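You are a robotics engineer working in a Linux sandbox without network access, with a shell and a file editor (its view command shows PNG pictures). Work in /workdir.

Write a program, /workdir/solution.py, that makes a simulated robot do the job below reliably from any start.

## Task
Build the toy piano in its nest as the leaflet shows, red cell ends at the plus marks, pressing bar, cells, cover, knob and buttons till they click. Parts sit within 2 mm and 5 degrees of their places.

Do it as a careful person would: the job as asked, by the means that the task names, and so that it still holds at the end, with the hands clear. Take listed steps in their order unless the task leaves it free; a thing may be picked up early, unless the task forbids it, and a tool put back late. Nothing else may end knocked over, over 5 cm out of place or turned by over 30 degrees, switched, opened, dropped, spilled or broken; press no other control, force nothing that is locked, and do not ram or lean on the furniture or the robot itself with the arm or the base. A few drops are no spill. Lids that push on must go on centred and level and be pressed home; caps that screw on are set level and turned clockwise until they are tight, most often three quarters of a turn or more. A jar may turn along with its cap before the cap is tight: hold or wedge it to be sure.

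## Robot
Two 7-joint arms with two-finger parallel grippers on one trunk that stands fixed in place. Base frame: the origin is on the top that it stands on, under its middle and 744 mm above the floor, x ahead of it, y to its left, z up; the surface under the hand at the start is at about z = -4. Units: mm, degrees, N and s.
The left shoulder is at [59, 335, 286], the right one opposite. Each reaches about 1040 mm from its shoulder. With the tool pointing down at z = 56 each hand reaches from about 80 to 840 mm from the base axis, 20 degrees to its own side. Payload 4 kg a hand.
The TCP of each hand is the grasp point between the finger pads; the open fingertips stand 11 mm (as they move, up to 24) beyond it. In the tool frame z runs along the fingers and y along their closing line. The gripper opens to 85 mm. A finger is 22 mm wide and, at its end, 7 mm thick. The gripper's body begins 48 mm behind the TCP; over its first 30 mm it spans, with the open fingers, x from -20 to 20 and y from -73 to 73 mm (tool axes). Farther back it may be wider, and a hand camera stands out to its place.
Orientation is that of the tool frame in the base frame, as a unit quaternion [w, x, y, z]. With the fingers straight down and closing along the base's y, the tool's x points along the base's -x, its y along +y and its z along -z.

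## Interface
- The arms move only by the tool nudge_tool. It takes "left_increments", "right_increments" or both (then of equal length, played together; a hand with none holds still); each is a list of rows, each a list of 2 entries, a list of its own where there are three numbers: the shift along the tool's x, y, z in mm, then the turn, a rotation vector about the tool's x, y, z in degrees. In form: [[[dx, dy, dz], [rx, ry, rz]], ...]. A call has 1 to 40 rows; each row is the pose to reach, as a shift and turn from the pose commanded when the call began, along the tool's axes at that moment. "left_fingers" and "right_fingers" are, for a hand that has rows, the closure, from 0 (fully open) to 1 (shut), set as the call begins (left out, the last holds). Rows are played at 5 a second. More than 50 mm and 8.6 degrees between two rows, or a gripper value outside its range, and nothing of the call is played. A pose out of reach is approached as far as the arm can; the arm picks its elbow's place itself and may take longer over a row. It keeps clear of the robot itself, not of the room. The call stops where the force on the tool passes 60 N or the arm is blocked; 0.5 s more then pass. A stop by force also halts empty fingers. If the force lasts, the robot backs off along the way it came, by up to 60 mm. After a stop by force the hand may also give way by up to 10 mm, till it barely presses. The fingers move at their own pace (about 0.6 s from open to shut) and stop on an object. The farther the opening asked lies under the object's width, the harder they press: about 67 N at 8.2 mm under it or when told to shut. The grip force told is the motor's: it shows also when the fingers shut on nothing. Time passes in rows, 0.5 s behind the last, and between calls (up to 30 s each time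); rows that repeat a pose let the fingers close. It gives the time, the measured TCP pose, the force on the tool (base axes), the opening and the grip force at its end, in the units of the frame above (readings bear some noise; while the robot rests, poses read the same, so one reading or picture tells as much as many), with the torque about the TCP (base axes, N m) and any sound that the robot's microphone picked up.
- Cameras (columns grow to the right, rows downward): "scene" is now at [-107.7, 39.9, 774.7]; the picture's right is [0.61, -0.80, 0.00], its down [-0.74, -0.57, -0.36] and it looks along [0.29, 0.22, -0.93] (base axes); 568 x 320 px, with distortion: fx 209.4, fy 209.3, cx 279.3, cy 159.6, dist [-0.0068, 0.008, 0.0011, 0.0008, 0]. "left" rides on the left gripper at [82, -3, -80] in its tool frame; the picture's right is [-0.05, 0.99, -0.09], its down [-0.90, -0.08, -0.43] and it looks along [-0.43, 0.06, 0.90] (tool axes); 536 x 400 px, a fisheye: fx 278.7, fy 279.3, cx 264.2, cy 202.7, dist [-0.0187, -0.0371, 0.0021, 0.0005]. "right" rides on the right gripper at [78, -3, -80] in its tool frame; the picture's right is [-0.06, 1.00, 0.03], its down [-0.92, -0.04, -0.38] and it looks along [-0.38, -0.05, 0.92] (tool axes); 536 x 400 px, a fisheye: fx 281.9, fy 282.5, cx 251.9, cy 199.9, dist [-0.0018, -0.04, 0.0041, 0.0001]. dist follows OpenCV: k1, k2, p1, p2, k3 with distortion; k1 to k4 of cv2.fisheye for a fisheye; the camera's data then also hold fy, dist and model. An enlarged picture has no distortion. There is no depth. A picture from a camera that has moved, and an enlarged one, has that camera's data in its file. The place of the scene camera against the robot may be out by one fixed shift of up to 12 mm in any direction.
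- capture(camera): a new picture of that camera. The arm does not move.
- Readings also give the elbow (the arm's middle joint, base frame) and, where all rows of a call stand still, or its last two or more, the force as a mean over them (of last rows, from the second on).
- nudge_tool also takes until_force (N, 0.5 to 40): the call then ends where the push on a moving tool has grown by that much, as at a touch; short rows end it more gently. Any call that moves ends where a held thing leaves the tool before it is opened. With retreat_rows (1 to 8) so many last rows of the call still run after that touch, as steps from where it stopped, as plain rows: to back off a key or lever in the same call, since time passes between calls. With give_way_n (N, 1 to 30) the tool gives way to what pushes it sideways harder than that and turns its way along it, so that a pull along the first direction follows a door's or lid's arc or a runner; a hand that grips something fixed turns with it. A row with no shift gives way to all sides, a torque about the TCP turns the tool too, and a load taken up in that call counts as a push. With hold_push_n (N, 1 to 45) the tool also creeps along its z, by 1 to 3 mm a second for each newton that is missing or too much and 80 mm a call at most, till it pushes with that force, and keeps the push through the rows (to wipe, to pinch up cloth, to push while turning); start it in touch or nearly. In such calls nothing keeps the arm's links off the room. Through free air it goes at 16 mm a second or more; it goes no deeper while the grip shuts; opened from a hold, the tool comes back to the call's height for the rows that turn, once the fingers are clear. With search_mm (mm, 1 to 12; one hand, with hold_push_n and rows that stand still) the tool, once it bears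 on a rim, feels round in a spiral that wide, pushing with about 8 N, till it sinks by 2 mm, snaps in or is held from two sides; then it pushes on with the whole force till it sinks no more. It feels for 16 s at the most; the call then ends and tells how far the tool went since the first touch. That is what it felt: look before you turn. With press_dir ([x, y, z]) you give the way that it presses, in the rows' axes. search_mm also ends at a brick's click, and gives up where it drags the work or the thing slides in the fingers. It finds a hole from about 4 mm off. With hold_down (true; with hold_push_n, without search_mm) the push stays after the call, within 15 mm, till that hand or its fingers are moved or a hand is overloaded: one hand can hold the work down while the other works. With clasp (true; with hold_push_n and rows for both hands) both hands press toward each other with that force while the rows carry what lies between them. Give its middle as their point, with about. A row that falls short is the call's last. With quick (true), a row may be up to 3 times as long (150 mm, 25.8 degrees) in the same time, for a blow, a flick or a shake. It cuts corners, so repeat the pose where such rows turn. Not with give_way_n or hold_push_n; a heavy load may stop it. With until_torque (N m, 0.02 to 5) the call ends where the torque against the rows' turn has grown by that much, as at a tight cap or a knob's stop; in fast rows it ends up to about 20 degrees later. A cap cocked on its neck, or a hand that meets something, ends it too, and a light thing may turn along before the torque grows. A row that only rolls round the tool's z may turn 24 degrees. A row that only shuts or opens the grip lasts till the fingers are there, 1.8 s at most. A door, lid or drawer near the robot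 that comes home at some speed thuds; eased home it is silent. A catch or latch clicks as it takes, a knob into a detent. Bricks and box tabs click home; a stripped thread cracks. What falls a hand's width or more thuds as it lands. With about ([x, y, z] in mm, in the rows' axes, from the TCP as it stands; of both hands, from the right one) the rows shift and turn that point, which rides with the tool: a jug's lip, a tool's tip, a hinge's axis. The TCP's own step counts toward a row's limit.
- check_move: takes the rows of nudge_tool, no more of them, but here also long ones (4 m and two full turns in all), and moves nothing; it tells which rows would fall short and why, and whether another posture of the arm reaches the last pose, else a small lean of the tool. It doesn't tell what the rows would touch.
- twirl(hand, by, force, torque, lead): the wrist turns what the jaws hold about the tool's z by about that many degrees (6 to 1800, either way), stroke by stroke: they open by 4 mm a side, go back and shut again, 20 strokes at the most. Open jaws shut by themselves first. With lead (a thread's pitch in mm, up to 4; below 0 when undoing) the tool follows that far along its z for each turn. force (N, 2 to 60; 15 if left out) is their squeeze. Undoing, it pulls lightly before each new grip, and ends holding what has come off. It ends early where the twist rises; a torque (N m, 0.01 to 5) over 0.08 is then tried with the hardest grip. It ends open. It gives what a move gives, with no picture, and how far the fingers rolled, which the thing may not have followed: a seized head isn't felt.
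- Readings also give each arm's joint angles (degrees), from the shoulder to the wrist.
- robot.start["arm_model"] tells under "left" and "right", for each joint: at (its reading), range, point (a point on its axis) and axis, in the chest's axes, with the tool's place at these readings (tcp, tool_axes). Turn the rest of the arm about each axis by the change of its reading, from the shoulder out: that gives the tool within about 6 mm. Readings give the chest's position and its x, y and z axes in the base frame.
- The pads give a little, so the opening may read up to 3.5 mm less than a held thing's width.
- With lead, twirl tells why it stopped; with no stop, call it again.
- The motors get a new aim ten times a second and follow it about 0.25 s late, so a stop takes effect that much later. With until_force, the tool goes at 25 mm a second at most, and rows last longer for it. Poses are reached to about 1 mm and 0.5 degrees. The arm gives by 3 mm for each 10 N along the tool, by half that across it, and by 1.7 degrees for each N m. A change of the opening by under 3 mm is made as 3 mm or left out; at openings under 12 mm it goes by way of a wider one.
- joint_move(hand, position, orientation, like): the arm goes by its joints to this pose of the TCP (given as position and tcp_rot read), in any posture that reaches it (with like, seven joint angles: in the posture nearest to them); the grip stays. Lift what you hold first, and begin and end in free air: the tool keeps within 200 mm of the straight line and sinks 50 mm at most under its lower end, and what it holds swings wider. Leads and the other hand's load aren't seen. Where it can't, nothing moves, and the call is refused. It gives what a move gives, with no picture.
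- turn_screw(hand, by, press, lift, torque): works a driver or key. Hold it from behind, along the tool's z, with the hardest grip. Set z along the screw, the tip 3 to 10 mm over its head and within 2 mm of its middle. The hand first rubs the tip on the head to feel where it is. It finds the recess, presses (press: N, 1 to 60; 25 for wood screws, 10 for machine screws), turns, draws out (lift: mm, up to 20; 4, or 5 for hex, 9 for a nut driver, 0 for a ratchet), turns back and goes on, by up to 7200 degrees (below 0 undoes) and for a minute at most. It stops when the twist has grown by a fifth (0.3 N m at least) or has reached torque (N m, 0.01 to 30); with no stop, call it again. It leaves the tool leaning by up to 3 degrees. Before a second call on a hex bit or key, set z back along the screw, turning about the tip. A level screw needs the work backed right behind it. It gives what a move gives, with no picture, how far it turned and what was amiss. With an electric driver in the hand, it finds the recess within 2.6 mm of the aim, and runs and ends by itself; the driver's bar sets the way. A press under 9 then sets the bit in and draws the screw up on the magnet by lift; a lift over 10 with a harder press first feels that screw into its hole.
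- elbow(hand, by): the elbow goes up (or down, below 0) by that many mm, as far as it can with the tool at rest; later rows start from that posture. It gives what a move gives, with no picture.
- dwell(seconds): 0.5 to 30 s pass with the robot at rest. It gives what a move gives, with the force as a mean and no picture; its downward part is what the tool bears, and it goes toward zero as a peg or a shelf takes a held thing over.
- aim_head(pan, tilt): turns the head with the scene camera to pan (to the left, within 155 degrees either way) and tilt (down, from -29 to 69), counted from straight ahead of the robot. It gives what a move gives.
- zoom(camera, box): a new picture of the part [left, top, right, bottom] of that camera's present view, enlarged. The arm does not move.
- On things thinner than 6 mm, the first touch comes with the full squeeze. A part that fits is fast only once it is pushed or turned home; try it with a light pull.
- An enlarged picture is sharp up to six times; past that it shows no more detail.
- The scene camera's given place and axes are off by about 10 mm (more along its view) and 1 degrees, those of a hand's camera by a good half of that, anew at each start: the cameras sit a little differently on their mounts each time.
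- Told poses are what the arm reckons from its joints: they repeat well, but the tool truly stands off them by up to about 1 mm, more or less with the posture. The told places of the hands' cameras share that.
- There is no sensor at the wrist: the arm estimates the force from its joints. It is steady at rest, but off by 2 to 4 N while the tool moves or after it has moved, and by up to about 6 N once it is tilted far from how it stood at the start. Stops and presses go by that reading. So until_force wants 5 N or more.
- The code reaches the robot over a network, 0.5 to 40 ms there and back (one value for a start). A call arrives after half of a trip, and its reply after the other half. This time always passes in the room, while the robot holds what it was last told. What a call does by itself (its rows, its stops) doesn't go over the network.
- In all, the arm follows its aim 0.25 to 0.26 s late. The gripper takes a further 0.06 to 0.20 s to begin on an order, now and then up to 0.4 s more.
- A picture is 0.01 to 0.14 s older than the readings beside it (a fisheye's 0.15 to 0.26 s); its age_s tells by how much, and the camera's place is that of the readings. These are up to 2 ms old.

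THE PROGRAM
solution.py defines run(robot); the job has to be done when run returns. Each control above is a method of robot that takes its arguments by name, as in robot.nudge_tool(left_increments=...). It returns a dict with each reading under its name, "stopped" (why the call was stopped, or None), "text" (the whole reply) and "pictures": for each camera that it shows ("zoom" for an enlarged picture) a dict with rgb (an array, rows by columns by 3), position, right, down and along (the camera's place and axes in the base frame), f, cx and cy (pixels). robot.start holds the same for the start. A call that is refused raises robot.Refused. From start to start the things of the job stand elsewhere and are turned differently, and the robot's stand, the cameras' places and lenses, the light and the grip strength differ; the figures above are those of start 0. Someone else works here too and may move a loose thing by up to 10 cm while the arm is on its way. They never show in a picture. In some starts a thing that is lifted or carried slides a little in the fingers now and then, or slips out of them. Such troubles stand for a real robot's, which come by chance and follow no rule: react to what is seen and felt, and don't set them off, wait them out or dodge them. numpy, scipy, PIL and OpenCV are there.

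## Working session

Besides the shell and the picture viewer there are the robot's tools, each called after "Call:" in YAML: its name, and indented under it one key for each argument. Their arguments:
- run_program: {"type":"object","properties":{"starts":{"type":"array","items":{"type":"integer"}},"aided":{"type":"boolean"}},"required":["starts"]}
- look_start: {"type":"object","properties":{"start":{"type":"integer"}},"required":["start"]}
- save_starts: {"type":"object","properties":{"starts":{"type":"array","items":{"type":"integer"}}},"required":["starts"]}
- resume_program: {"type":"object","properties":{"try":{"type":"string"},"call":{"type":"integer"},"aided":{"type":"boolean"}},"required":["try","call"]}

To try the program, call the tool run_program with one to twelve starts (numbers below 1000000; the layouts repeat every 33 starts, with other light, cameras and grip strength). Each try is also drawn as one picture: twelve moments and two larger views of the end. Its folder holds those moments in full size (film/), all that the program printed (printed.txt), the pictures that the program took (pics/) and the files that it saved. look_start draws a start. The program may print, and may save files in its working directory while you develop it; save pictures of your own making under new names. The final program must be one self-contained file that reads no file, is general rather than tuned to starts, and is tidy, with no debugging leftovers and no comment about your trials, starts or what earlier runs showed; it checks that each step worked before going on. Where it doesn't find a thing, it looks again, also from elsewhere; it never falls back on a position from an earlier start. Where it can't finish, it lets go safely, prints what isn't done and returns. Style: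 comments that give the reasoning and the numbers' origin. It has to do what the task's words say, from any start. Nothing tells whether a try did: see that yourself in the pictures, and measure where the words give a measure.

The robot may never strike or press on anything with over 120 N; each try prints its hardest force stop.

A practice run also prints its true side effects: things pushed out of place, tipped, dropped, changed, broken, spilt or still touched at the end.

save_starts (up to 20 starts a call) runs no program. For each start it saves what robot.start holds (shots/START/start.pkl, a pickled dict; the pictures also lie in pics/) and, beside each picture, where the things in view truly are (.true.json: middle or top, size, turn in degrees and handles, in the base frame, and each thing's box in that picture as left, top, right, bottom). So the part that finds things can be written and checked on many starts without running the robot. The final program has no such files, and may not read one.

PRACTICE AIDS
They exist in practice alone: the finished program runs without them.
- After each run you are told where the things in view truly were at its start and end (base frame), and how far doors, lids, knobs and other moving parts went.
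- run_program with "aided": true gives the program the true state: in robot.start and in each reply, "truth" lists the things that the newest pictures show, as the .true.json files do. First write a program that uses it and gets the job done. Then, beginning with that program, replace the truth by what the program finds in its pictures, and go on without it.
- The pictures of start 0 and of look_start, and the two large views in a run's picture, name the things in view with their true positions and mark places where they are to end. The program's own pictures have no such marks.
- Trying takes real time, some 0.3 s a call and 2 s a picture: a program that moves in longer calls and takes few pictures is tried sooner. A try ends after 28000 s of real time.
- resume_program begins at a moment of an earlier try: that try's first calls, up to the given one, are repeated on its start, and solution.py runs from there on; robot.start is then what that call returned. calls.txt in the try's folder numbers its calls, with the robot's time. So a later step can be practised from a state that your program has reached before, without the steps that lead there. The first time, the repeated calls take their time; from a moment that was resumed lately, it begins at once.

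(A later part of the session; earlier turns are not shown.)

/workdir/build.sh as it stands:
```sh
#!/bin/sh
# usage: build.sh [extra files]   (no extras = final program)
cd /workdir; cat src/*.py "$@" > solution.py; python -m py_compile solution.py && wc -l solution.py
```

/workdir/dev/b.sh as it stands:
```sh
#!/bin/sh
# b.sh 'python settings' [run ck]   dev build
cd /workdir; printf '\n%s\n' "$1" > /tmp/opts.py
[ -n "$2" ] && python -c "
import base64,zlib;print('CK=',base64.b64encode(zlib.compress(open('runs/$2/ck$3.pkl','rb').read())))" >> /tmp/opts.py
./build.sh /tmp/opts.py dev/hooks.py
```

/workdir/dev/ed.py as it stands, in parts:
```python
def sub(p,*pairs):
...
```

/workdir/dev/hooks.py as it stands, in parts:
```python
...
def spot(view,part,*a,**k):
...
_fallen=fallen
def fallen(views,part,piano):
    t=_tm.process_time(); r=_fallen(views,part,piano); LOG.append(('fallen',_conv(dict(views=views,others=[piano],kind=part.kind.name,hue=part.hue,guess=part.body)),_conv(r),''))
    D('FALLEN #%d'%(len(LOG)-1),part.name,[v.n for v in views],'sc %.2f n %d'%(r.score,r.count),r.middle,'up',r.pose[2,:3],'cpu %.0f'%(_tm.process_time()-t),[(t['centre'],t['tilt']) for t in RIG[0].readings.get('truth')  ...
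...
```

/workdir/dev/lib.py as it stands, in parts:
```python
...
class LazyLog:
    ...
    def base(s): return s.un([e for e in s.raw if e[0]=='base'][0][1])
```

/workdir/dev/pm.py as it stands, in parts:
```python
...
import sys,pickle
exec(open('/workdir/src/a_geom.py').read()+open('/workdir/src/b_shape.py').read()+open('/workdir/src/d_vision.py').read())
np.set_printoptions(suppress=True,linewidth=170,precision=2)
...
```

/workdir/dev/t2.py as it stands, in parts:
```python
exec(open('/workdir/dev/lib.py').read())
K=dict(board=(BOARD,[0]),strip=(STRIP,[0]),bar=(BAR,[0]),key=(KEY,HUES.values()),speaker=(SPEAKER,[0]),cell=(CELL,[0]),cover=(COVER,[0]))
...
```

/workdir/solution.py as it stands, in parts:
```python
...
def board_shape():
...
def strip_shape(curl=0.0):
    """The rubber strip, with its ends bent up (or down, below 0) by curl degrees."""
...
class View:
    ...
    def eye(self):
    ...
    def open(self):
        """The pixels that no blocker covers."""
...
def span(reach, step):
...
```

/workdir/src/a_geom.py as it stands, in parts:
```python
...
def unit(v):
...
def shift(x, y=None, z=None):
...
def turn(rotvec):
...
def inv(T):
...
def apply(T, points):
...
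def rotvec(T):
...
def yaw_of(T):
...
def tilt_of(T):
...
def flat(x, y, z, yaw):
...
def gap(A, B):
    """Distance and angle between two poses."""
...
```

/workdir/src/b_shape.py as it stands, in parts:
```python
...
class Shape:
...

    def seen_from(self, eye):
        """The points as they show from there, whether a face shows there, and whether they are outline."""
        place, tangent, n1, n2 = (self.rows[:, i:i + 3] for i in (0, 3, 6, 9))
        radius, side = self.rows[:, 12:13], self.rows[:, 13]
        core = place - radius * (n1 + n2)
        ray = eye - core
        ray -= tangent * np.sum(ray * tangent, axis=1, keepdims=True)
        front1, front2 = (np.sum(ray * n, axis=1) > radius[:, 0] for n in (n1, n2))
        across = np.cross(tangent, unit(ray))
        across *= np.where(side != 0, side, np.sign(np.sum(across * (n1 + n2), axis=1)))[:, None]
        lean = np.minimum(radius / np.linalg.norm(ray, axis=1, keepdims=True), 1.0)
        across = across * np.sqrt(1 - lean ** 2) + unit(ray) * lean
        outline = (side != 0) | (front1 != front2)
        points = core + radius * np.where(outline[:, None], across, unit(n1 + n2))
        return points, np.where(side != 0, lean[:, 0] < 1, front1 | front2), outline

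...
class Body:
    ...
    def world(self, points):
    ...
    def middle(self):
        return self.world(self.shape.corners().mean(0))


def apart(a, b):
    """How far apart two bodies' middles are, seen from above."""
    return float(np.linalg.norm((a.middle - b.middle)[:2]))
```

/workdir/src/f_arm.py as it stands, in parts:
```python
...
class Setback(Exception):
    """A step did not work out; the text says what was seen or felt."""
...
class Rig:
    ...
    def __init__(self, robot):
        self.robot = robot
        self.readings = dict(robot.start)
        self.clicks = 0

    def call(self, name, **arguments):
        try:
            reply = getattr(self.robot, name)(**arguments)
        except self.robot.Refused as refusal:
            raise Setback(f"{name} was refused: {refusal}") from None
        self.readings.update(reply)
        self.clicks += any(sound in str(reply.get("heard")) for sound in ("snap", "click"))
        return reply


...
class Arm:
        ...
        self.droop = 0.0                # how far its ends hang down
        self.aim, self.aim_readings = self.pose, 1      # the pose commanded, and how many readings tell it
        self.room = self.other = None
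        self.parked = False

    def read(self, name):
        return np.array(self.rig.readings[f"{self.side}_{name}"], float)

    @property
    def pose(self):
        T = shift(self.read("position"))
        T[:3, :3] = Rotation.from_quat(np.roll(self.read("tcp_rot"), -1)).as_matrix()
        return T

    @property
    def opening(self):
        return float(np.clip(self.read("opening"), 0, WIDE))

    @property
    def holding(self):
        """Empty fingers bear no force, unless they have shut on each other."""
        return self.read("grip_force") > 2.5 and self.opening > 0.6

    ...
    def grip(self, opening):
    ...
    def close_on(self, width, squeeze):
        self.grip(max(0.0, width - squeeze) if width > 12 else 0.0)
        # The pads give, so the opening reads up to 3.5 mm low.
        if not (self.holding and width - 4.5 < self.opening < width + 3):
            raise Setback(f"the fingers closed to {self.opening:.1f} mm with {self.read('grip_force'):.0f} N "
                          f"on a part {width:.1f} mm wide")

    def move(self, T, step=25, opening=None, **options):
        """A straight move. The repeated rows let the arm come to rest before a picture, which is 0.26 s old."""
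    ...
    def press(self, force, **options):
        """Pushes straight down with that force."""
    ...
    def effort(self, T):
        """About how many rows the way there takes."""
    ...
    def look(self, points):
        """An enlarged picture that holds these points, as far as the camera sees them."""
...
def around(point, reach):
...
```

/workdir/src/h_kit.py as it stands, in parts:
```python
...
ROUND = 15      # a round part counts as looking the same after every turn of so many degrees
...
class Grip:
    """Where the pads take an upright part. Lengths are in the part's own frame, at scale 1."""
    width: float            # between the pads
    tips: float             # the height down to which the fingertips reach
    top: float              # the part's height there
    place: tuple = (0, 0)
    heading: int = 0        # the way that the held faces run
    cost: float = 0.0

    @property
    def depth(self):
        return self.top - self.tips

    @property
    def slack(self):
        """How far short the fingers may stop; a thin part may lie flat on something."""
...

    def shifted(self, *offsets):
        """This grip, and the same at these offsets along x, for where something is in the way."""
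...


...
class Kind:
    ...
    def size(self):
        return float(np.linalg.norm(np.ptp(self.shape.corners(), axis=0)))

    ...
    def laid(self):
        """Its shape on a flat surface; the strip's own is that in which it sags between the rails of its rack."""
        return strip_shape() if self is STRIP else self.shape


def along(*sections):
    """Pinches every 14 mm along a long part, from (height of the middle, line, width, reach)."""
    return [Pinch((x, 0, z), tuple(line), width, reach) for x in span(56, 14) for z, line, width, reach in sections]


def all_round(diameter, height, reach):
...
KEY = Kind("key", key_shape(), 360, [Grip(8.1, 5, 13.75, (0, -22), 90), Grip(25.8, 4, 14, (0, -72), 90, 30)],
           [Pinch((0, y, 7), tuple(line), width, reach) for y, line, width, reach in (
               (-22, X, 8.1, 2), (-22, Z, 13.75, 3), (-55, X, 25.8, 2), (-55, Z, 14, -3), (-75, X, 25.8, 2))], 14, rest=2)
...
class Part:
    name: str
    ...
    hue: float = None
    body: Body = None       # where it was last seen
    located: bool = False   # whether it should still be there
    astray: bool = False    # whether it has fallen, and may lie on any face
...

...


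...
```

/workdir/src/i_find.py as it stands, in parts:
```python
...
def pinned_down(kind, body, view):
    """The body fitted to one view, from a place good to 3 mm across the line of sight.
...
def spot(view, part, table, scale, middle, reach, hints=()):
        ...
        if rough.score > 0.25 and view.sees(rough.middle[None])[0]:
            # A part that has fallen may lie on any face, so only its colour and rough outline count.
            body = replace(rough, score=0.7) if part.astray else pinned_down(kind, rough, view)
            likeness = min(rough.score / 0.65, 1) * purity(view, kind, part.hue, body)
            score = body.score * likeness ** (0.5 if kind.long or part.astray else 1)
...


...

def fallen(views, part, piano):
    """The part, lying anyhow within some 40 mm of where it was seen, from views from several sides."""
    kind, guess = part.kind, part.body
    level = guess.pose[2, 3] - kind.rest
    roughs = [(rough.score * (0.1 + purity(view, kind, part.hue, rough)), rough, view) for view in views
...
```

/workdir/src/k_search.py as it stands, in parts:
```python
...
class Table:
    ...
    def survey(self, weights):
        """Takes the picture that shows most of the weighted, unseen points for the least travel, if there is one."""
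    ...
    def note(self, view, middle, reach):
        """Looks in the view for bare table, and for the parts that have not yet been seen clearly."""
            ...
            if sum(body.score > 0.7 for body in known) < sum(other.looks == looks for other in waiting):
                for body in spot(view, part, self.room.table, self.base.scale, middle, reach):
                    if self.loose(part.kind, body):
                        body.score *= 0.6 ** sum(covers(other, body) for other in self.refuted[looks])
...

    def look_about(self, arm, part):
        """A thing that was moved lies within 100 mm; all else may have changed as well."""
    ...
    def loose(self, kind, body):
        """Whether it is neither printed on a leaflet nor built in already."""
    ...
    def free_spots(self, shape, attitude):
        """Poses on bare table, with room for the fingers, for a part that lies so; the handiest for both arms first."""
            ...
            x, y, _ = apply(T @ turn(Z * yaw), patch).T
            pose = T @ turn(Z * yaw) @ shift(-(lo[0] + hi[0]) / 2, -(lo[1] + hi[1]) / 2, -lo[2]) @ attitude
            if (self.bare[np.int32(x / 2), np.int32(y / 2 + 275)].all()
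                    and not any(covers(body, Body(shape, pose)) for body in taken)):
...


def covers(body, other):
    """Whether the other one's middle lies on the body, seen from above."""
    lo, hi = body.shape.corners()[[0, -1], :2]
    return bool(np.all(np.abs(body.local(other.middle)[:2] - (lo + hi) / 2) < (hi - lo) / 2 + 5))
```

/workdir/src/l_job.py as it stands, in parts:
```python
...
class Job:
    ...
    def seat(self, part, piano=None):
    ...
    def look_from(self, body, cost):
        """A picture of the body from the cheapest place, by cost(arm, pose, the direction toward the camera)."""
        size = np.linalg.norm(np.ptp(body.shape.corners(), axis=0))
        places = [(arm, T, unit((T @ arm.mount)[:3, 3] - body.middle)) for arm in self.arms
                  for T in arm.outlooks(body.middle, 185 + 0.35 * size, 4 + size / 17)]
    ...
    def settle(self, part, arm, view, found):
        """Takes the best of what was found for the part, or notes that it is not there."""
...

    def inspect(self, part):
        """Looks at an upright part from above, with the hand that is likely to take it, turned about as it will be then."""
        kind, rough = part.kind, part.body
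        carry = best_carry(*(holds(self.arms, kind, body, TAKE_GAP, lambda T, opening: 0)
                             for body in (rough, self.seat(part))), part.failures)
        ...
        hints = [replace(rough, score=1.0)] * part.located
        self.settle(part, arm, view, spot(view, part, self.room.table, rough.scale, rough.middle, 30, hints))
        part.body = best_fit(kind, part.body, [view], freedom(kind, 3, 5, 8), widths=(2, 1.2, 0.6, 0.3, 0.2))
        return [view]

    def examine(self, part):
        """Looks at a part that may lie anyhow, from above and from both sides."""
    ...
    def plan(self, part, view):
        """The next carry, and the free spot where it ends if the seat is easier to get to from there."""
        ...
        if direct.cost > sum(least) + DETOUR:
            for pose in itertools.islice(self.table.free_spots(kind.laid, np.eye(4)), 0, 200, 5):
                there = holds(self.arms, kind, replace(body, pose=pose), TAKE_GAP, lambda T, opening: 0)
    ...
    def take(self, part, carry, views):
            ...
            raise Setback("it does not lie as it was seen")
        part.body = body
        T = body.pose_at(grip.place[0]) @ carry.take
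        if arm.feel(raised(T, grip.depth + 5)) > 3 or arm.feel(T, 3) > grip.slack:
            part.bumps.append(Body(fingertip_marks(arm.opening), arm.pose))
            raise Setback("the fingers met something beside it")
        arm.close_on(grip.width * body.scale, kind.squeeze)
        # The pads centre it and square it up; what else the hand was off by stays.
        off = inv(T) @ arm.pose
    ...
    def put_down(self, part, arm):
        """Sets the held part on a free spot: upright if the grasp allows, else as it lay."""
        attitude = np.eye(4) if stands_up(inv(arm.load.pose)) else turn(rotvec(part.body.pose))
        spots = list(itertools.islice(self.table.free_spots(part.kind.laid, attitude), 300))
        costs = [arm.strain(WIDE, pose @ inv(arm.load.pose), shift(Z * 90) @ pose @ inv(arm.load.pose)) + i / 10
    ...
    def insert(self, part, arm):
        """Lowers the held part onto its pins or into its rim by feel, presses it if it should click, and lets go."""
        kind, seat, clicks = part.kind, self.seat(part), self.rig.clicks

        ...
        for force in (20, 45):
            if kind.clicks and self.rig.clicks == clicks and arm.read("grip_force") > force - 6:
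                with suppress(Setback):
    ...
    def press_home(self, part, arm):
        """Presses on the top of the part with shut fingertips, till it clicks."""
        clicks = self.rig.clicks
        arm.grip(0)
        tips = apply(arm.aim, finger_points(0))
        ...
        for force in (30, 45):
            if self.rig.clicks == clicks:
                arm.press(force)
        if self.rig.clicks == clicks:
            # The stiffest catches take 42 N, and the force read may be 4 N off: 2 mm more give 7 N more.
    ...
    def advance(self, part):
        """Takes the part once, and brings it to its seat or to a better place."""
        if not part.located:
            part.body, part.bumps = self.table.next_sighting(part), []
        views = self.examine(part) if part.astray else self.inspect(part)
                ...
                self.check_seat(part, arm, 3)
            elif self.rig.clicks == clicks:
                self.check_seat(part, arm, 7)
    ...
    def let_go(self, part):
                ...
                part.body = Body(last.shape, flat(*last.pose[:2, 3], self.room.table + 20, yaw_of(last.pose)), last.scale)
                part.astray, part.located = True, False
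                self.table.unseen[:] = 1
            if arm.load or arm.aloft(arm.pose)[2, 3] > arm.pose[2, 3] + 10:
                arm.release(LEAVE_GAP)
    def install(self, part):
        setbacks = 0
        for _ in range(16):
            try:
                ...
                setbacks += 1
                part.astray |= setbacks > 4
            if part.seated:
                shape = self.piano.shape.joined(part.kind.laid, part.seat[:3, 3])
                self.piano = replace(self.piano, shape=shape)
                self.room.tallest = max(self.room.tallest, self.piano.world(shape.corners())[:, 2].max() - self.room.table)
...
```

```bash
cd /workdir && cat > /tmp/e.py <<'EOF'
import sys; sys.path.insert(0,'/workdir/dev')
from ed import sub
sub('h_kit.py',
'''    cost: float = 0.0

    @property
    def depth''','''    cost: float = 0.0
    slack: float = 1.6      # how far short of that the fingertips may stop

    @property
    def depth''',
'''    @property
    def slack(self):.....    def shifted''','',
'''# The board and the rubber strip are held by their edges, so gently;.....KEY = Kind''',
'''# The board and the rubber strip are held by their edges, so gently, and deep, since the pads ride up
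# over less than 2 mm; the board between two of the base's fins. A key's body has neighbours 2 mm
# away, but the stems are 20 mm apart. The rings around the speaker and the buttons are 6 mm high.
BOARD = Kind("contact board", board_shape(), 180, Grip(22, -2.3, 1.6).shifted(14, -14, 42, -42),
             along((0.8, Y, 22, 3), (0.8, Z, 1.6, -3)), 10.6, rest=13.6, squeeze=3.5, drop=7.5)
STRIP = Kind("dome strip", strip_shape(8), 180, [Grip(16, -2.3, 2.8, slack=3.5)],
             along((1.4, Y, 16, 3), (4.4, Z, 8.8, 2)), 9, rest=7, squeeze=3.5, drop=2.5, droop=45)
''',
'for x in span(56, 14) for z','for x in span(42, 14) for z',
'''    body: Body = None       # where it was last seen
''','''    body: Body = None       # where it was last known to be
    home: np.ndarray = None     # where it was first found
''')
sub('f_arm.py',
'self.clicks = 0','self.clicked = False',
'self.clicks += any(','self.clicked |= any(',
'''        if not (self.holding and width - 4.5 < self.opening < width + 3):''',
'''        if not (self.read("grip_force") > 5 and max(width - 4.5, 0.6) < self.opening < width + 3):''')
sub('i_find.py',
'''            # A part that has fallen may lie on any face, so only its colour and rough outline count.
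            body = replace(rough, score=0.7) if part.astray else pinned_down(kind, rough, view)
''','''            body = pinned_down(kind, rough, view)
            if part.astray and body.score < 0.55:
                # A part that has fallen may lie on any face, so its colour and rough outline have to do.
                body = replace(rough, score=0.45 + 0.2 * body.score)
''',
'def fallen(views, part, piano):','def fallen(views, part, guess, piano):',
'within some 40 mm of where it was seen, from','within some 40 mm of the guess, from',
'''    kind, guess = part.kind, part.body
    level''','''    kind = part.kind
    level''')
sub('k_search.py',
'''                for body in spot(view, part, self.room.table, self.base.scale, middle, reach):
.....                known.sort(''','''                found = spot(view, part, self.room.table, self.base.scale, middle, reach)
                known += [body for body in found if self.loose(part.kind, body)]
''',
'''    def look_about(self, arm, part):.....    def loose''','''    def look_about(self, arm, body):
        """A thing that was moved lies within 100 mm; all else may have changed as well."""
        self.unseen[:] = 1
        self.note(arm.look(around(body.middle, 110 + body.size / 2)), body.middle, 130)

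''',
'''    def next_sighting(self, part):.....            self.unseen[:] = 1
            part.astray''','''    def credit(self, part, body):
        """A sighting's score; less where a closer look found nothing, where another part fits better, or far from a fall."""
        rivals = [other for looks, known in self.sightings.items() for other in known
                  if looks != part.looks and other.score > body.score]
        doubts = sum(covers(other, body) for other in rivals) + sum(covers(other, body, 14) for other in self.refuted[part.looks])
        return body.score * 0.6 ** doubts / (1 + part.astray * apart(body, part.body or self.base) / 400)

    def next_sighting(self, part):
        """The likeliest place of the part. If none is known, looks around its last place first, then everywhere."""
        known, credit = self.sightings[part.looks], partial(self.credit, part)
        for _ in range(3):
            for reach in (130, 300, np.inf):
                near = np.linalg.norm(self.points - (part.body or self.base).middle, axis=1) < reach
                while max(map(credit, known), default=0) < 0.33 and self.survey(near):
                    pass
            if known:
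                return known.pop(int(np.argmax([credit(body) for body in known])))
''',
'''    def free_spots(self, shape, attitude):.....        margin = ''','''    def free_spots(self, part, attitude):
        """Poses on bare table, with room for the fingers, for the part lying so; the handiest for both arms first."""
        shape = part.kind.laid
        corners = apply(attitude, shape.corners() * self.base.scale)
        lo, hi = corners.min(0), corners.max(0)
        resting = shift(-(lo[0] + hi[0]) / 2, -(lo[1] + hi[1]) / 2, -lo[2]) @ attitude
        if part.kind.long and part.home is not None:
            yield from (part.home @ turn(Z * yaw) @ resting for yaw in (0, 180))
            # The board belongs on its rack: it is too thin to be pinched off the table.
            if part.kind is BOARD:
                return
        spots = [shift(x, y, self.room.table) for x in range(160, 660, 25) for y in range(-400, 401, 25)]
        spots.sort(key=lambda T: max(abs(np.linalg.norm((T[:3, 3] - arm.shoulder)[:2]) - 440) for arm in self.arms))
''',
'''            pose = T @ turn(Z * yaw) @ shift(-(lo[0] + hi[0]) / 2, -(lo[1] + hi[1]) / 2, -lo[2]) @ attitude
''','''            pose = T @ turn(Z * yaw) @ resting
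''',
'def covers(body, other):','def covers(body, other, margin=5):',
'(hi - lo) / 2 + 5))','(hi - lo) / 2 + margin))')
sub('b_shape.py',
'''        return self.world(self.shape.corners().mean(0))
''','''        return self.world(self.shape.corners().mean(0))

    @property
    def size(self):
        return self.shape.size
''',
'''    def seen_from(self, eye):''','''    @property
    def size(self):
        return float(np.linalg.norm(np.ptp(self.corners(), axis=0)))

    def seen_from(self, eye):''')
sub('h_kit.py','return float(np.linalg.norm(np.ptp(self.shape.corners(), axis=0)))','return self.shape.size',
'''        return strip_shape() if self is STRIP else self.shape
''','''        return strip_shape() if self is STRIP else self.shape

    def misfit(self, body, seat):
        """How far the body is off that seat, in mm or degrees, leaving out turns that do not show."""
        off, half = inv(seat.pose) @ body.pose, self.repeat / 2
        spin = 0 if self.repeat == ROUND else abs((yaw_of(off) + half) % self.repeat - half)
        return max(np.linalg.norm(off[:3, 3]), tilt_of(off) - 1, spin - 1)
''')
sub('l_job.py',
'''        size = np.linalg.norm(np.ptp(body.shape.corners(), axis=0))
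''','''        size = body.size
''',
'''    def settle(self, part, arm, view, found):.....        self.table.note(view''','''    def settle(self, part, guess, arm, view, found):
        """Takes the best of what was found for the part, or notes that it is not at the guessed place."""
        found = [body for body in found if body.score > 0.35 and self.table.loose(part.kind, body)]
        part.located = bool(found)
        if not found:
            self.table.refuted[part.looks].append(guess)
            self.table.look_about(arm, guess)
            raise Setback("it is not where it was thought to be")
        part.body = max(found, key=lambda body: body.score - apart(body, guess) / 300)
''',
'def inspect(self, part):','def inspect(self, part, rough):',
'''        kind, rough = part.kind, part.body
''','''        kind = part.kind
''',
'self.settle(part, arm, view, spot','self.settle(part, rough, arm, view, spot',
'''0.6, 0.3, 0.2))
        return [view]''','''0.6, 0.3, 0.2))
        return [view]''',
'''    def examine(self, part):.....    def plan(''','''    def examine(self, part, rough):
        """Looks at a part that may lie anyhow, from above and from both sides."""
        across = rough.pose[:3, 0 if part.kind is KEY else 1] * (1, 1, 0)
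        views = []
        for wanted in (unit(Z + 0.55 * unit(across)), unit(Z - 0.55 * unit(across)), Z):
            arm, view = self.look_from(rough, lambda arm, T, direction: np.linalg.norm(direction - wanted) + arm.effort(T) / 150)
            views.insert(0, view)
        self.settle(part, rough, arm, view, [fallen(views, part, rough, self.piano)])
        return views

''',
'self.table.free_spots(kind.laid, np.eye(4))','self.table.free_spots(part, np.eye(4))',
'''        part.body = body
        T = body.pose_at''','''        part.body = body
        if part.home is None:
            part.home = flat(*body.pose[:3, 3], yaw_of(body.pose))
        T = body.pose_at''',
'''        arm.close_on(grip.width * body.scale, kind.squeeze)
''','''        if arm.pose[2, 3] > T[2, 3] + 0.7:
            # Pressed on what it lies on with some 10 N, the pads do not ride up over a thin part.
            arm.move(shift(Z * -1.5) @ arm.aim)
        arm.close_on(grip.width * body.scale, kind.squeeze)
''',
'''else turn(rotvec(part.body.pose))
        spots = list(itertools.islice(self.table.free_spots(part.kind.laid, attitude), 300))''',
'''else turn(rotvec(turn(Z * -yaw_of(part.body.pose)) @ part.body.pose))
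        spots = list(itertools.islice(self.table.free_spots(part, attitude), 300))''',
'kind, seat, clicks = part.kind, self.seat(part), self.rig.clicks','kind, seat = part.kind, self.seat(part)',
'if kind.clicks and self.rig.clicks == clicks and','if kind.clicks and not self.rig.clicked and',
'''        distance, angle = gap(part.body.pose, seat.pose).....    def press_home''','''        if part.body.score < 0.6 or part.kind.misfit(part.body, seat) > within:
            part.astray = True
            raise Setback("it has come to lie off its seat")

''',
'''        clicks = self.rig.clicks
        arm.grip(0)''','''        arm.grip(0)''',
'''            if self.rig.clicks == clicks:
                arm.press(force)
        if self.rig.clicks == clicks:''','''            if not self.rig.clicked:
                arm.press(force)
        if not self.rig.clicked:''',
'''        if self.rig.clicks == clicks:
            part.astray = True''','''        if not self.rig.clicked:
            part.astray = True''',
'''        if not part.located:
            part.body, part.bumps.....        part.failures.append''','''        rough = part.body
        if not part.located:
            rough, part.bumps = self.table.next_sighting(part), []
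        views = (self.examine if part.astray else self.inspect)(part, rough)
        if not part.kind.clicks and part.kind.misfit(part.body, self.seat(part)) < 2.5:
            part.seated = True
            return
        carry, aside = self.plan(part, views[0])
        arm = carry.manner.arm
''',
'elif self.rig.clicks == clicks:','elif not self.rig.clicked:',
'''                part.astray, part.located = True, False
                self.table.unseen[:] = 1
''','''                part.astray, part.bumps = True, []
''',
'''        setbacks = 0
        for''','''        setbacks, self.rig.clicked = 0, False
        for''',
'''                part.astray |= setbacks > 4
''','''                part.astray |= setbacks > 4
                # Pulling at a part that has clicked home would lift the piano out of its nest.
                part.seated = part.kind.clicks and self.rig.clicked
''')
sub('dev/hooks.py','def fallen(views,part,piano):','def fallen(views,part,guess,piano):','_fallen(views,part,piano)','_fallen(views,part,guess,piano)','guess=part.body','guess=guess')
EOF
python /tmp/e.py && grep -n "clicks" src/*.py | grep -v "clicks=True" | cut -c1-140; grep -h "def unit" -A3 src/a_geom.py; dev/b.sh '' && python -c "
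import ast,sys;ast.parse(open('solution.py').read())"; cat runs/01[24]*/dev.txt | grep -E " c[0-9]+ nudge" | grep -E "look_from|survey|park" | sed -E 's/.* o ([0-9.-]+) ([0-9.-]+) q.*/\2/' | sort -n | uniq -c | tail -8
```

```text
src/h_kit.py:51:    clicks: bool = False
src/l_job.py:219:            if kind.clicks and not self.rig.clicked and arm.read("grip_force") > force - 6:
src/l_job.py:238:        """Presses on the top of the part with shut fingertips, till it clicks."""
src/l_job.py:264:        if not part.kind.clicks and part.kind.misfit(part.body, self.seat(part)) < 2.5:
src/l_job.py:280:            if not part.kind.clicks:
src/l_job.py:317:                part.seated = part.kind.clicks and self.rig.clicked
def unit(v):
    return v / np.maximum(np.linalg.norm(v, axis=-1, keepdims=True), 1e-12)


2472 solution.py
    231 0.0
    220 0.1
     33 0.2
```

```bash
cd /workdir && sed -i 's/return self.read("grip_force") > 2.5 and/return self.read("grip_force") > 1 and/' src/f_arm.py && dev/b.sh ''
```

```text
2472 solution.py
```

Call:
run_program:
  starts: [19,22,4,2,33,11,12,8]
  aided: true

```text
start 19: the program ran to its end; ended at 970 s after 618 calls; force stops 0; side effects: none; picture: runs/016_start19/film.png
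truly, at the start (base frame, mm): contact board middle [461.0, 250.0, 12.0], turned 94.0 degrees; dome strip middle [508.0, 246.0, 13.0], turned -93.0 degrees; red piano key middle [334.0, 659.0, 8.0], turned -89.0 degrees; orange piano key middle [410.0, 741.0, 4.0], turned -114.0 degrees; yellow piano key middle [431.0, 528.0, 8.0], turned 29.0 degrees; green piano key middle [416.0, 446.0, 8.0], turned 75.0 degrees; teal piano key middle [636.0, 621.0, 4.0], turned -116.0 degrees; blue piano key middle [473.0, 616.0, 8.0], turned 22.0 degrees; purple piano key middle [331.0, 584.0, 8.0], turned -109.0 degrees; pink piano key middle [301.0, 520.0, 8.0], turned -112.0 degrees; large speaker middle [413.0, -164.0, 10.0], turned -173.0 degrees; key bar middle [556.0, 254.0, 15.0], turned 85.0 degrees; dry cell middle [324.0, -38.0, 5.0], turned -126.0 degrees; dry cell middle [407.0, -53.0, 10.0], turned -167.0 degrees; dry cell middle [332.0, -208.0, 5.0], turned -40.0 degrees; piano cover middle [206.0, -19.0, 20.0], turned -81.0 degrees
truly, at the end (base frame, mm): contact board middle [280.0, 275.0, 11.0], turned 85.0 degrees; dome strip middle [280.0, 275.0, 16.0], turned -95.0 degrees; red piano key middle [314.0, 365.0, 27.0], turned -96.0 degrees; orange piano key middle [312.0, 338.0, 27.0], turned -96.0 degrees; yellow piano key middle [309.0, 312.0, 27.0], turned -94.0 degrees; green piano key middle [307.0, 285.0, 27.0], turned -96.0 degrees; teal piano key middle [304.0, 259.0, 27.0], turned -96.0 degrees; blue piano key middle [302.0, 232.0, 27.0], turned -96.0 degrees; purple piano key middle [299.0, 206.0, 27.0], turned -95.0 degrees; pink piano key middle [297.0, 179.0, 27.0], turned -96.0 degrees; key bar middle [348.0, 268.0, 37.0], turned -95.0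 degrees; dry cell middle [385.0, 247.0, 19.0], turned -96.0 degrees; piano cover middle [367.0, 266.0, 45.0], turned -95.0 degrees; volume knob middle [366.0, 177.0, 52.0], turned -137.0 degrees; red tune button middle [339.0, 307.0, 52.0], turned 159.0 degrees; yellow tune button middle [335.0, 269.0, 52.0], turned -75.0 degrees
cell 2: the fingers met something beside it
The piano is built.

start 22: the program ran to its end; ended at 1001 s after 590 calls; force stops 0; side effects: none; picture: runs/016_start22/film.png
truly, at the start (base frame, mm): contact board middle [445.0, -68.0, 6.0], turned 88.0 degrees; dome strip middle [497.0, -67.0, 8.0], turned -91.0 degrees; red piano key middle [596.0, 240.0, -1.0], turned 64.0 degrees; orange piano key middle [473.0, 254.0, 3.0], turned 177.0 degrees; yellow piano key middle [340.0, 163.0, 3.0], turned -77.0 degrees; green piano key middle [295.0, 261.0, 3.0], turned 84.0 degrees; teal piano key middle [307.0, 323.0, 3.0], turned 91.0 degrees; blue piano key middle [422.0, 363.0, 3.0], turned -44.0 degrees; purple piano key middle [106.0, 142.0, -1.0], turned 27.0 degrees; pink piano key middle [398.0, 450.0, -1.0], turned 123.0 degrees; large speaker middle [643.0, -499.0, -2.0], turned 45.0 degrees; key bar middle [549.0, -68.0, 9.0], turned 80.0 degrees; dry cell middle [401.0, -288.0, 5.0], turned -176.0 degrees; dry cell middle [362.0, -367.0, 5.0], turned -164.0 degrees; dry cell middle [304.0, -430.0, -1.0], turned -16.0 degrees; piano cover middle [177.0, -373.0, 15.0], turned -93.0 degrees
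truly, at the end (base frame, mm): contact board middle [255.0, -61.0, 5.0], turned -91.0 degrees; dome strip middle [255.0, -61.0, 11.0], turned 89.0 degrees; red piano key middle [285.0, 37.0, 22.0], turned -92.0 degrees; orange piano key middle [285.0, 8.0, 22.0], turned -91.0 degrees; yellow piano key middle [284.0, -20.0, 22.0], turned -91.0 degrees; green piano key middle [283.0, -48.0, 22.0], turned -92.0 degrees; teal piano key middle [283.0, -76.0, 22.0], turned -92.0 degrees; blue piano key middle [282.0, -104.0, 22.0], turned -91.0 degrees; purple piano key middle [281.0, -132.0, 22.0], turned -91.0 degrees; pink piano key middle [281.0, -160.0, 22.0], turned -91.0 degrees; large speaker middle [368.0, 32.0, 9.0], turned -17.0 degrees; key bar middle [327.0, -63.0, 32.0], turned -91.0 degrees; dry cell middle [369.0, -28.0, 14.0], turned -91.0 degrees; dry cell middle [368.0, -82.0, 14.0], turned -92.0 degrees; dry cell middle [367.0, -136.0, 14.0], turned -91.0 degrees; piano cover middle [347.0, -63.0, 41.0], turned -91.0 degrees
cell 2: the fingers met something beside it
The piano is built.

start 4: the program ran to its end; ended at 1007 s after 603 calls; force stops 0; side effects: none; picture: runs/016_start4/film.png
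truly, at the start (base frame, mm): contact board middle [486.0, 157.0, 13.0], turned 76.0 degrees; dome strip middle [533.0, 146.0, 14.0], turned -100.0 degrees; red piano key middle [662.0, 421.0, 6.0], turned -80.0 degrees; orange piano key middle [529.0, 673.0, 6.0], turned 103.0 degrees; yellow piano key middle [475.0, 387.0, 10.0], turned 67.0 degrees; green piano key middle [493.0, 430.0, 10.0], turned -123.0 degrees; teal piano key middle [224.0, 319.0, 6.0], turned -23.0 degrees; blue piano key middle [429.0, 578.0, 10.0], turned 56.0 degrees; purple piano key middle [375.0, 385.0, 10.0], turned -120.0 degrees; pink piano key middle [434.0, 508.0, 10.0], turned -105.0 degrees; large speaker middle [290.0, -22.0, 5.0], turned 96.0 degrees; key bar middle [578.0, 114.0, 16.0], turned 72.0 degrees; dry cell middle [451.0, -138.0, 12.0], turned 40.0 degrees; dry cell middle [347.0, -140.0, 6.0], turned 7.0 degrees; dry cell middle [338.0, -273.0, 12.0], turned -51.0 degrees; piano cover middle [148.0, -119.0, 23.0], turned -90.0 degrees
truly, at the end (base frame, mm): contact board middle [293.0, 189.0, 13.0], turned 79.0 degrees; dome strip middle [293.0, 189.0, 19.0], turned -100.0 degrees; red piano key middle [339.0, 283.0, 30.0], turned -100.0 degrees; orange piano key middle [334.0, 255.0, 30.0], turned -101.0 degrees; yellow piano key middle [328.0, 227.0, 30.0], turned -101.0 degrees; green piano key middle [323.0, 198.0, 30.0], turned -100.0 degrees; teal piano key middle [318.0, 170.0, 30.0], turned -100.0 degrees; blue piano key middle [313.0, 142.0, 30.0], turned -100.0 degrees; purple piano key middle [308.0, 114.0, 30.0], turned -100.0 degrees; pink piano key middle [303.0, 86.0, 30.0], turned -100.0 degrees; large speaker middle [422.0, 266.0, 17.0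], turned 67.0 degrees; key bar middle [365.0, 176.0, 41.0], turned -100.0 degrees; dry cell middle [413.0, 205.0, 22.0], turned -100.0 degrees; dry cell middle [403.0, 150.0, 22.0], turned -101.0 degrees; dry cell middle [393.0, 96.0, 22.0], turned -100.0 degrees; piano cover middle [385.0, 172.0, 50.0], turned -100.0 degrees
cell 3: the fingers met something beside it
The piano is built.

start 2: the program ran to its end; ended at 1233 s after 687 calls; force stops 0; side effects: none; picture: runs/016_start2/film.png
truly, at the start (base frame, mm): contact board middle [419.0, -106.0, 10.0], turned -86.0 degrees; dome strip middle [473.0, -110.0, 11.0], turned -94.0 degrees; red piano key middle [222.0, 404.0, 3.0], turned 110.0 degrees; orange piano key middle [333.0, 257.0, 6.0], turned 100.0 degrees; yellow piano key middle [268.0, 195.0, 6.0], turned 106.0 degrees; green piano key middle [431.0, 260.0, 6.0], turned 8.0 degrees; teal piano key middle [344.0, 131.0, 6.0], turned -109.0 degrees; blue piano key middle [587.0, 209.0, 3.0], turned 154.0 degrees; purple piano key middle [396.0, 380.0, 6.0], turned -79.0 degrees; pink piano key middle [182.0, 128.0, 3.0], turned 23.0 degrees; large speaker middle [445.0, -556.0, 2.0], turned 63.0 degrees; key bar middle [512.0, -128.0, 13.0], turned 79.0 degrees; dry cell middle [358.0, -311.0, 12.0], turned 87.0 degrees; dry cell middle [353.0, -397.0, 12.0], turned 87.0 degrees; dry cell middle [275.0, -543.0, 3.0], turned -38.0 degrees; piano cover middle [182.0, -415.0, 19.0], turned -97.0 degrees
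truly, at the end (base frame, mm): contact board middle [233.0, -92.0, 9.0], turned -94.0 degrees; dome strip middle [233.0, -92.0, 15.0], turned 86.0 degrees; red piano key middle [267.0, 1.0, 26.0], turned -94.0 degrees; orange piano key middle [265.0, -26.0, 26.0], turned -95.0 degrees; yellow piano key middle [263.0, -53.0, 26.0], turned -94.0 degrees; green piano key middle [261.0, -81.0, 26.0], turned -95.0 degrees; teal piano key middle [259.0, -108.0, 26.0], turned -94.0 degrees; blue piano key middle [257.0, -135.0, 26.0], turned -94.0 degrees; purple piano key middle [255.0, -163.0, 26.0], turned -94.0 degrees; pink piano key middle [253.0, -190.0, 26.0], turned -94.0 degrees; large speaker middle [348.0, -6.0, 13.0], turned -17.0 degrees; key bar middle [303.0, -97.0, 36.0], turned -94.0 degrees; dry cell middle [342.0, -118.0, 17.0], turned -94.0 degrees; dry cell middle [346.0, -65.0, 18.0], turned -94.0 degrees; dry cell middle [338.0, -171.0, 18.0], turned -94.0 degrees; piano cover middle [323.0, -99.0, 45.0], turned -94.0 degrees
red key: it slipped out of the fingers
cover: it has come to lie off its seat
The piano is built.

start 33: the program ran to its end; ended at 1708 s after 714 calls; force stops 0; side effects: none; picture: runs/016_start33/film.png
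truly, at the start (base frame, mm): contact board middle [411.0, 283.0, 10.0], turned -85.0 degrees; dome strip middle [462.0, 286.0, 11.0], turned -83.0 degrees; red piano key middle [267.0, 573.0, 7.0], turned 45.0 degrees; orange piano key middle [419.0, 451.0, 3.0], turned -76.0 degrees; yellow piano key middle [467.0, 601.0, 3.0], turned -117.0 degrees; green piano key middle [315.0, 653.0, 7.0], turned 74.0 degrees; teal piano key middle [305.0, 613.0, 7.0], turned 66.0 degrees; blue piano key middle [135.0, 551.0, 7.0], turned -141.0 degrees; purple piano key middle [199.0, 712.0, 7.0], turned 73.0 degrees; pink piano key middle [164.0, 669.0, 7.0], turned 80.0 degrees; large speaker middle [388.0, -220.0, 2.0], turned 126.0 degrees; key bar middle [504.0, 278.0, 13.0], turned 99.0 degrees; dry cell middle [415.0, 117.0, 10.0], turned -86.0 degrees; dry cell middle [384.0, -27.0, 13.0], turned -82.0 degrees; dry cell middle [456.0, -150.0, 9.0], turned -25.0 degrees; piano cover middle [168.0, -31.0, 20.0], turned -73.0 degrees
truly, at the end (base frame, mm): contact board middle [220.0, 257.0, 10.0], turned 96.0 degrees; dome strip middle [220.0, 257.0, 16.0], turned -84.0 degrees; red piano key middle [237.0, 360.0, 27.0], turned -83.0 degrees; orange piano key middle [419.0, 451.0, 3.0], turned -76.0 degrees; yellow piano key middle [467.0, 601.0, 3.0], turned -117.0 degrees; green piano key middle [315.0, 653.0, 7.0], turned 74.0 degrees; teal piano key middle [305.0, 613.0, 7.0], turned 66.0 degrees; blue piano key middle [135.0, 551.0, 7.0], turned -141.0 degrees; purple piano key middle [199.0, 712.0, 7.0], turned 73.0 degrees; pink piano key middle [164.0, 669.0, 7.0], turned 80.0 degrees; large speaker middle [388.0, -220.0, 2.0], turned 126.0 degrees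; key bar middle [504.0, 278.0, 13.0], turned 99.0 degrees; dry cell middle [415.0, 117.0, 10.0], turned -86.0 degrees; dry cell middle [384.0, -27.0, 13.0], turned -82.0 degrees; dry cell middle [456.0, -150.0, 9.0], turned -25.0 degrees; piano cover middle [168.0, -31.0, 20.0], turned -73.0 degrees
dome strip: it is not where it was thought to be
dome strip: it is not where it was thought to be
dome strip: it is not where it was thought to be
dome strip: it is not where it was thought to be
orange key: it is not where it was thought to be
orange key: it is not where it was thought to be
orange key: it does not lie as it was seen
orange key: it does not lie as it was seen
orange key: it does not lie as it was seen
orange key: the fingers met something beside it
orange key: the fingers met something beside it
orange key: the fingers met something beside it
orange key: it does not lie as it was seen
orange key: the fingers met something beside it
orange key: the fingers met something beside it
orange key: it does not lie as it was seen
orange key: the fingers met something beside it
orange key: the fingers met something beside it
orange key: the fingers closed to 6.8 mm with 5 N on a part 14.3 mm wide
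orange key: the fingers closed to 7.6 mm with 5 N on a part 14.3 mm wide
Stopped, as the orange key could not be fitted. Not fitted: orange key, yellow key, green key, teal key, blue key, purple key, pink key, key bar, speaker, cell 1, cell 2, cell 3, cover, purple knob, red button, yellow button, green button.

start 11: the program ran to its end; ended at 1322 s after 760 calls; force stops 0; side effects: none; picture: runs/016_start11/film.png
truly, at the start (base frame, mm): contact board middle [427.0, 326.0, 10.0], turned 92.0 degrees; dome strip middle [476.0, 325.0, 11.0], turned -87.0 degrees; red piano key middle [365.0, 689.0, 6.0], turned -80.0 degrees; orange piano key middle [414.0, 534.0, 6.0], turned 81.0 degrees; yellow piano key middle [279.0, 577.0, 6.0], turned 137.0 degrees; green piano key middle [259.0, 820.0, 2.0], turned 95.0 degrees; teal piano key middle [356.0, 747.0, 6.0], turned 82.0 degrees; blue piano key middle [233.0, 714.0, 6.0], turned 122.0 degrees; purple piano key middle [537.0, 591.0, 2.0], turned -81.0 degrees; pink piano key middle [74.0, 616.0, 2.0], turned 61.0 degrees; large speaker middle [591.0, -39.0, 1.0], turned -100.0 degrees; key bar middle [511.0, 322.0, 13.0], turned -83.0 degrees; dry cell middle [325.0, 84.0, 2.0], turned 114.0 degrees; dry cell middle [378.0, 15.0, 11.0], turned -101.0 degrees; dry cell middle [408.0, -134.0, 6.0], turned 94.0 degrees; piano cover middle [157.0, -12.0, 18.0], turned -86.0 degrees
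truly, at the end (base frame, mm): contact board middle [235.0, 312.0, 8.0], turned 93.0 degrees; dome strip middle [235.0, 312.0, 14.0], turned -87.0 degrees; red piano key middle [257.0, 409.0, 25.0], turned -87.0 degrees; orange piano key middle [259.0, 382.0, 25.0], turned -87.0 degrees; yellow piano key middle [260.0, 355.0, 25.0], turned -87.0 degrees; green piano key middle [261.0, 327.0, 25.0], turned -87.0 degrees; teal piano key middle [263.0, 300.0, 25.0], turned -87.0 degrees; blue piano key middle [265.0, 273.0, 25.0], turned -87.0 degrees; purple piano key middle [267.0, 245.0, 25.0], turned -87.0 degrees; pink piano key middle [268.0, 218.0, 25.0], turned -87.0 degrees; large speaker middle [339.0, 412.0, 12.0], turned -98.0 degrees; key bar middle [305.0, 316.0, 35.0], turned -87.0 degrees; dry cell middle [350.0, 248.0, 16.0], turned -87.0 degrees; dry cell middle [344.0, 354.0, 17.0], turned -87.0 degrees; dry cell middle [347.0, 301.0, 16.0], turned -87.0 degrees; piano cover middle [325.0, 317.0, 43.0], turned -87.0 degrees
key bar: it is not where it was thought to be
cell 2: it is not where it was thought to be
cell 3: the fingers closed to 18.7 mm with 55 N on a part 14.0 mm wide
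cell 3: the fingers closed to 18.7 mm with 54 N on a part 14.0 mm wide
cell 3: the fingers closed to 18.7 mm with 54 N on a part 14.0 mm wide
cell 3: the fingers closed to 19.2 mm with 55 N on a part 14.0 mm wide
cell 3: the fingers closed to 18.7 mm with 55 N on a part 14.0 mm wide
cell 3: the fingers closed to 18.7 mm with 55 N on a part 14.0 mm wide
cell 3: it is not where it was thought to be
cell 3: it is not where it was thought to be
The piano is built.

start 12: the program ran to its end; ended at 1735 s after 897 calls; force stops 0; side effects: none; picture: runs/016_start12/film.png
truly, at the start (base frame, mm): contact board middle [360.0, 306.0, 6.0], turned -76.0 degrees; dome strip middle [416.0, 312.0, 8.0], turned -85.0 degrees; red piano key middle [296.0, 616.0, 2.0], turned 104.0 degrees; orange piano key middle [179.0, 689.0, 2.0], turned 92.0 degrees; yellow piano key middle [314.0, 512.0, 2.0], turned -97.0 degrees; green piano key middle [310.0, 684.0, 2.0], turned -73.0 degrees; teal piano key middle [189.0, 577.0, 2.0], turned 159.0 degrees; blue piano key middle [485.0, 626.0, -1.0], turned -66.0 degrees; purple piano key middle [192.0, 488.0, 2.0], turned -111.0 degrees; pink piano key middle [39.0, 497.0, -1.0], turned -27.0 degrees; large speaker middle [500.0, -142.0, 2.0], turned -107.0 degrees; key bar middle [447.0, 312.0, 9.0], turned 94.0 degrees; dry cell middle [372.0, 128.0, -1.0], turned 6.0 degrees; dry cell middle [383.0, 12.0, 5.0], turned 3.0 degrees; dry cell middle [388.0, -140.0, 5.0], turned -82.0 degrees; piano cover middle [149.0, -63.0, 15.0], turned 82.0 degrees
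truly, at the end (base frame, mm): contact board middle [175.0, 291.0, 5.0], turned -85.0 degrees; dome strip middle [175.0, 291.0, 11.0], turned -85.0 degrees; red piano key middle [194.0, 389.0, 22.0], turned -85.0 degrees; orange piano key middle [196.0, 362.0, 22.0], turned -85.0 degrees; yellow piano key middle [199.0, 334.0, 22.0], turned -85.0 degrees; green piano key middle [201.0, 307.0, 22.0], turned -85.0 degrees; teal piano key middle [203.0, 280.0, 22.0], turned -85.0 degrees; blue piano key middle [206.0, 252.0, 22.0], turned -86.0 degrees; purple piano key middle [208.0, 225.0, 22.0], turned -85.0 degrees; pink piano key middle [211.0, 197.0, 22.0], turned -85.0 degrees; large speaker middle [276.0, 395.0, 9.0], turned -56.0 degrees; key bar middle [245.0, 297.0, 32.0], turned 95.0 degrees; dry cell middle [287.0, 283.0, 13.0], turned -85.0 degrees; dry cell middle [283.0, 336.0, 13.0], turned -85.0 degrees; dry cell middle [292.0, 230.0, 13.0], turned -85.0 degrees; piano cover middle [265.0, 299.0, 41.0], turned -85.0 degrees
blue key: the left hand has no free way
blue key: the left hand has no free way
pink key: it slipped out of the fingers
cell 1: the fingers met something beside it
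cell 1: it is not where it was thought to be
cell 3: it does not lie as it was seen
cell 3: the fingers closed to 18.9 mm with 35 N on a part 14.1 mm wide
cell 3: the fingers closed to 19.6 mm with 35 N on a part 14.1 mm wide
cell 3: the fingers closed to 19.2 mm with 35 N on a part 14.1 mm wide
cell 3: the fingers closed to 18.9 mm with 34 N on a part 14.1 mm wide
cell 3: it is not where it was thought to be
cell 3: it is not where it was thought to be
The piano is built.

start 8: the program ran to its end; ended at 1560 s after 838 calls; force stops 0; side effects: none; picture: runs/016_start8/film.png
truly, at the start (base frame, mm): contact board middle [441.0, 345.0, 5.0], turned 81.0 degrees; dome strip middle [493.0, 350.0, 6.0], turned -88.0 degrees; red piano key middle [408.0, 712.0, 2.0], turned 3.0 degrees; orange piano key middle [144.0, 751.0, -2.0], turned -165.0 degrees; yellow piano key middle [567.0, 634.0, -2.0], turned 177.0 degrees; green piano key middle [422.0, 876.0, -2.0], turned -87.0 degrees; teal piano key middle [301.0, 679.0, 2.0], turned -86.0 degrees; blue piano key middle [312.0, 621.0, 2.0], turned -75.0 degrees; purple piano key middle [165.0, 560.0, -2.0], turned -16.0 degrees; pink piano key middle [429.0, 598.0, 2.0], turned -38.0 degrees; large speaker middle [497.0, -114.0, 1.0], turned 176.0 degrees; key bar middle [548.0, 346.0, 8.0], turned 91.0 degrees; dry cell middle [419.0, 179.0, -2.0], turned 131.0 degrees; dry cell middle [429.0, 26.0, 4.0], turned 45.0 degrees; dry cell middle [427.0, -117.0, 4.0], turned -43.0 degrees; piano cover middle [165.0, 31.0, 14.0], turned -83.0 degrees
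truly, at the end (base frame, mm): contact board middle [252.0, 342.0, 4.0], turned 92.0 degrees; dome strip middle [252.0, 342.0, 10.0], turned -88.0 degrees; red piano key middle [276.0, 439.0, 21.0], turned -88.0 degrees; orange piano key middle [277.0, 412.0, 21.0], turned -88.0 degrees; yellow piano key middle [278.0, 384.0, 21.0], turned -88.0 degrees; green piano key middle [279.0, 357.0, 21.0], turned -88.0 degrees; teal piano key middle [280.0, 329.0, 21.0], turned -88.0 degrees; blue piano key middle [281.0, 302.0, 21.0], turned -88.0 degrees; purple piano key middle [281.0, 275.0, 21.0], turned -88.0 degrees; pink piano key middle [282.0, 247.0, 21.0], turned -88.0 degrees; large speaker middle [357.0, 439.0, 8.0], turned 177.0 degrees; key bar middle [322.0, 344.0, 31.0], turned -88.0 degrees; dry cell middle [365.0, 275.0, 13.0], turned -89.0 degrees; dry cell middle [361.0, 381.0, 12.0], turned -89.0 degrees; dry cell middle [363.0, 328.0, 12.0], turned -88.0 degrees; piano cover middle [342.0, 345.0, 40.0], turned -88.0 degrees
dome strip: it slipped out of the fingers
key bar: it is not where it was thought to be
key bar: it is not where it was thought to be
key bar: it is not where it was thought to be
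key bar: it is not where it was thought to be
key bar: it is not where it was thought to be
cell 1: the fingers met something beside it
green button: it slipped out of the fingers
green button: it is not where it was thought to be
The piano is built.
```

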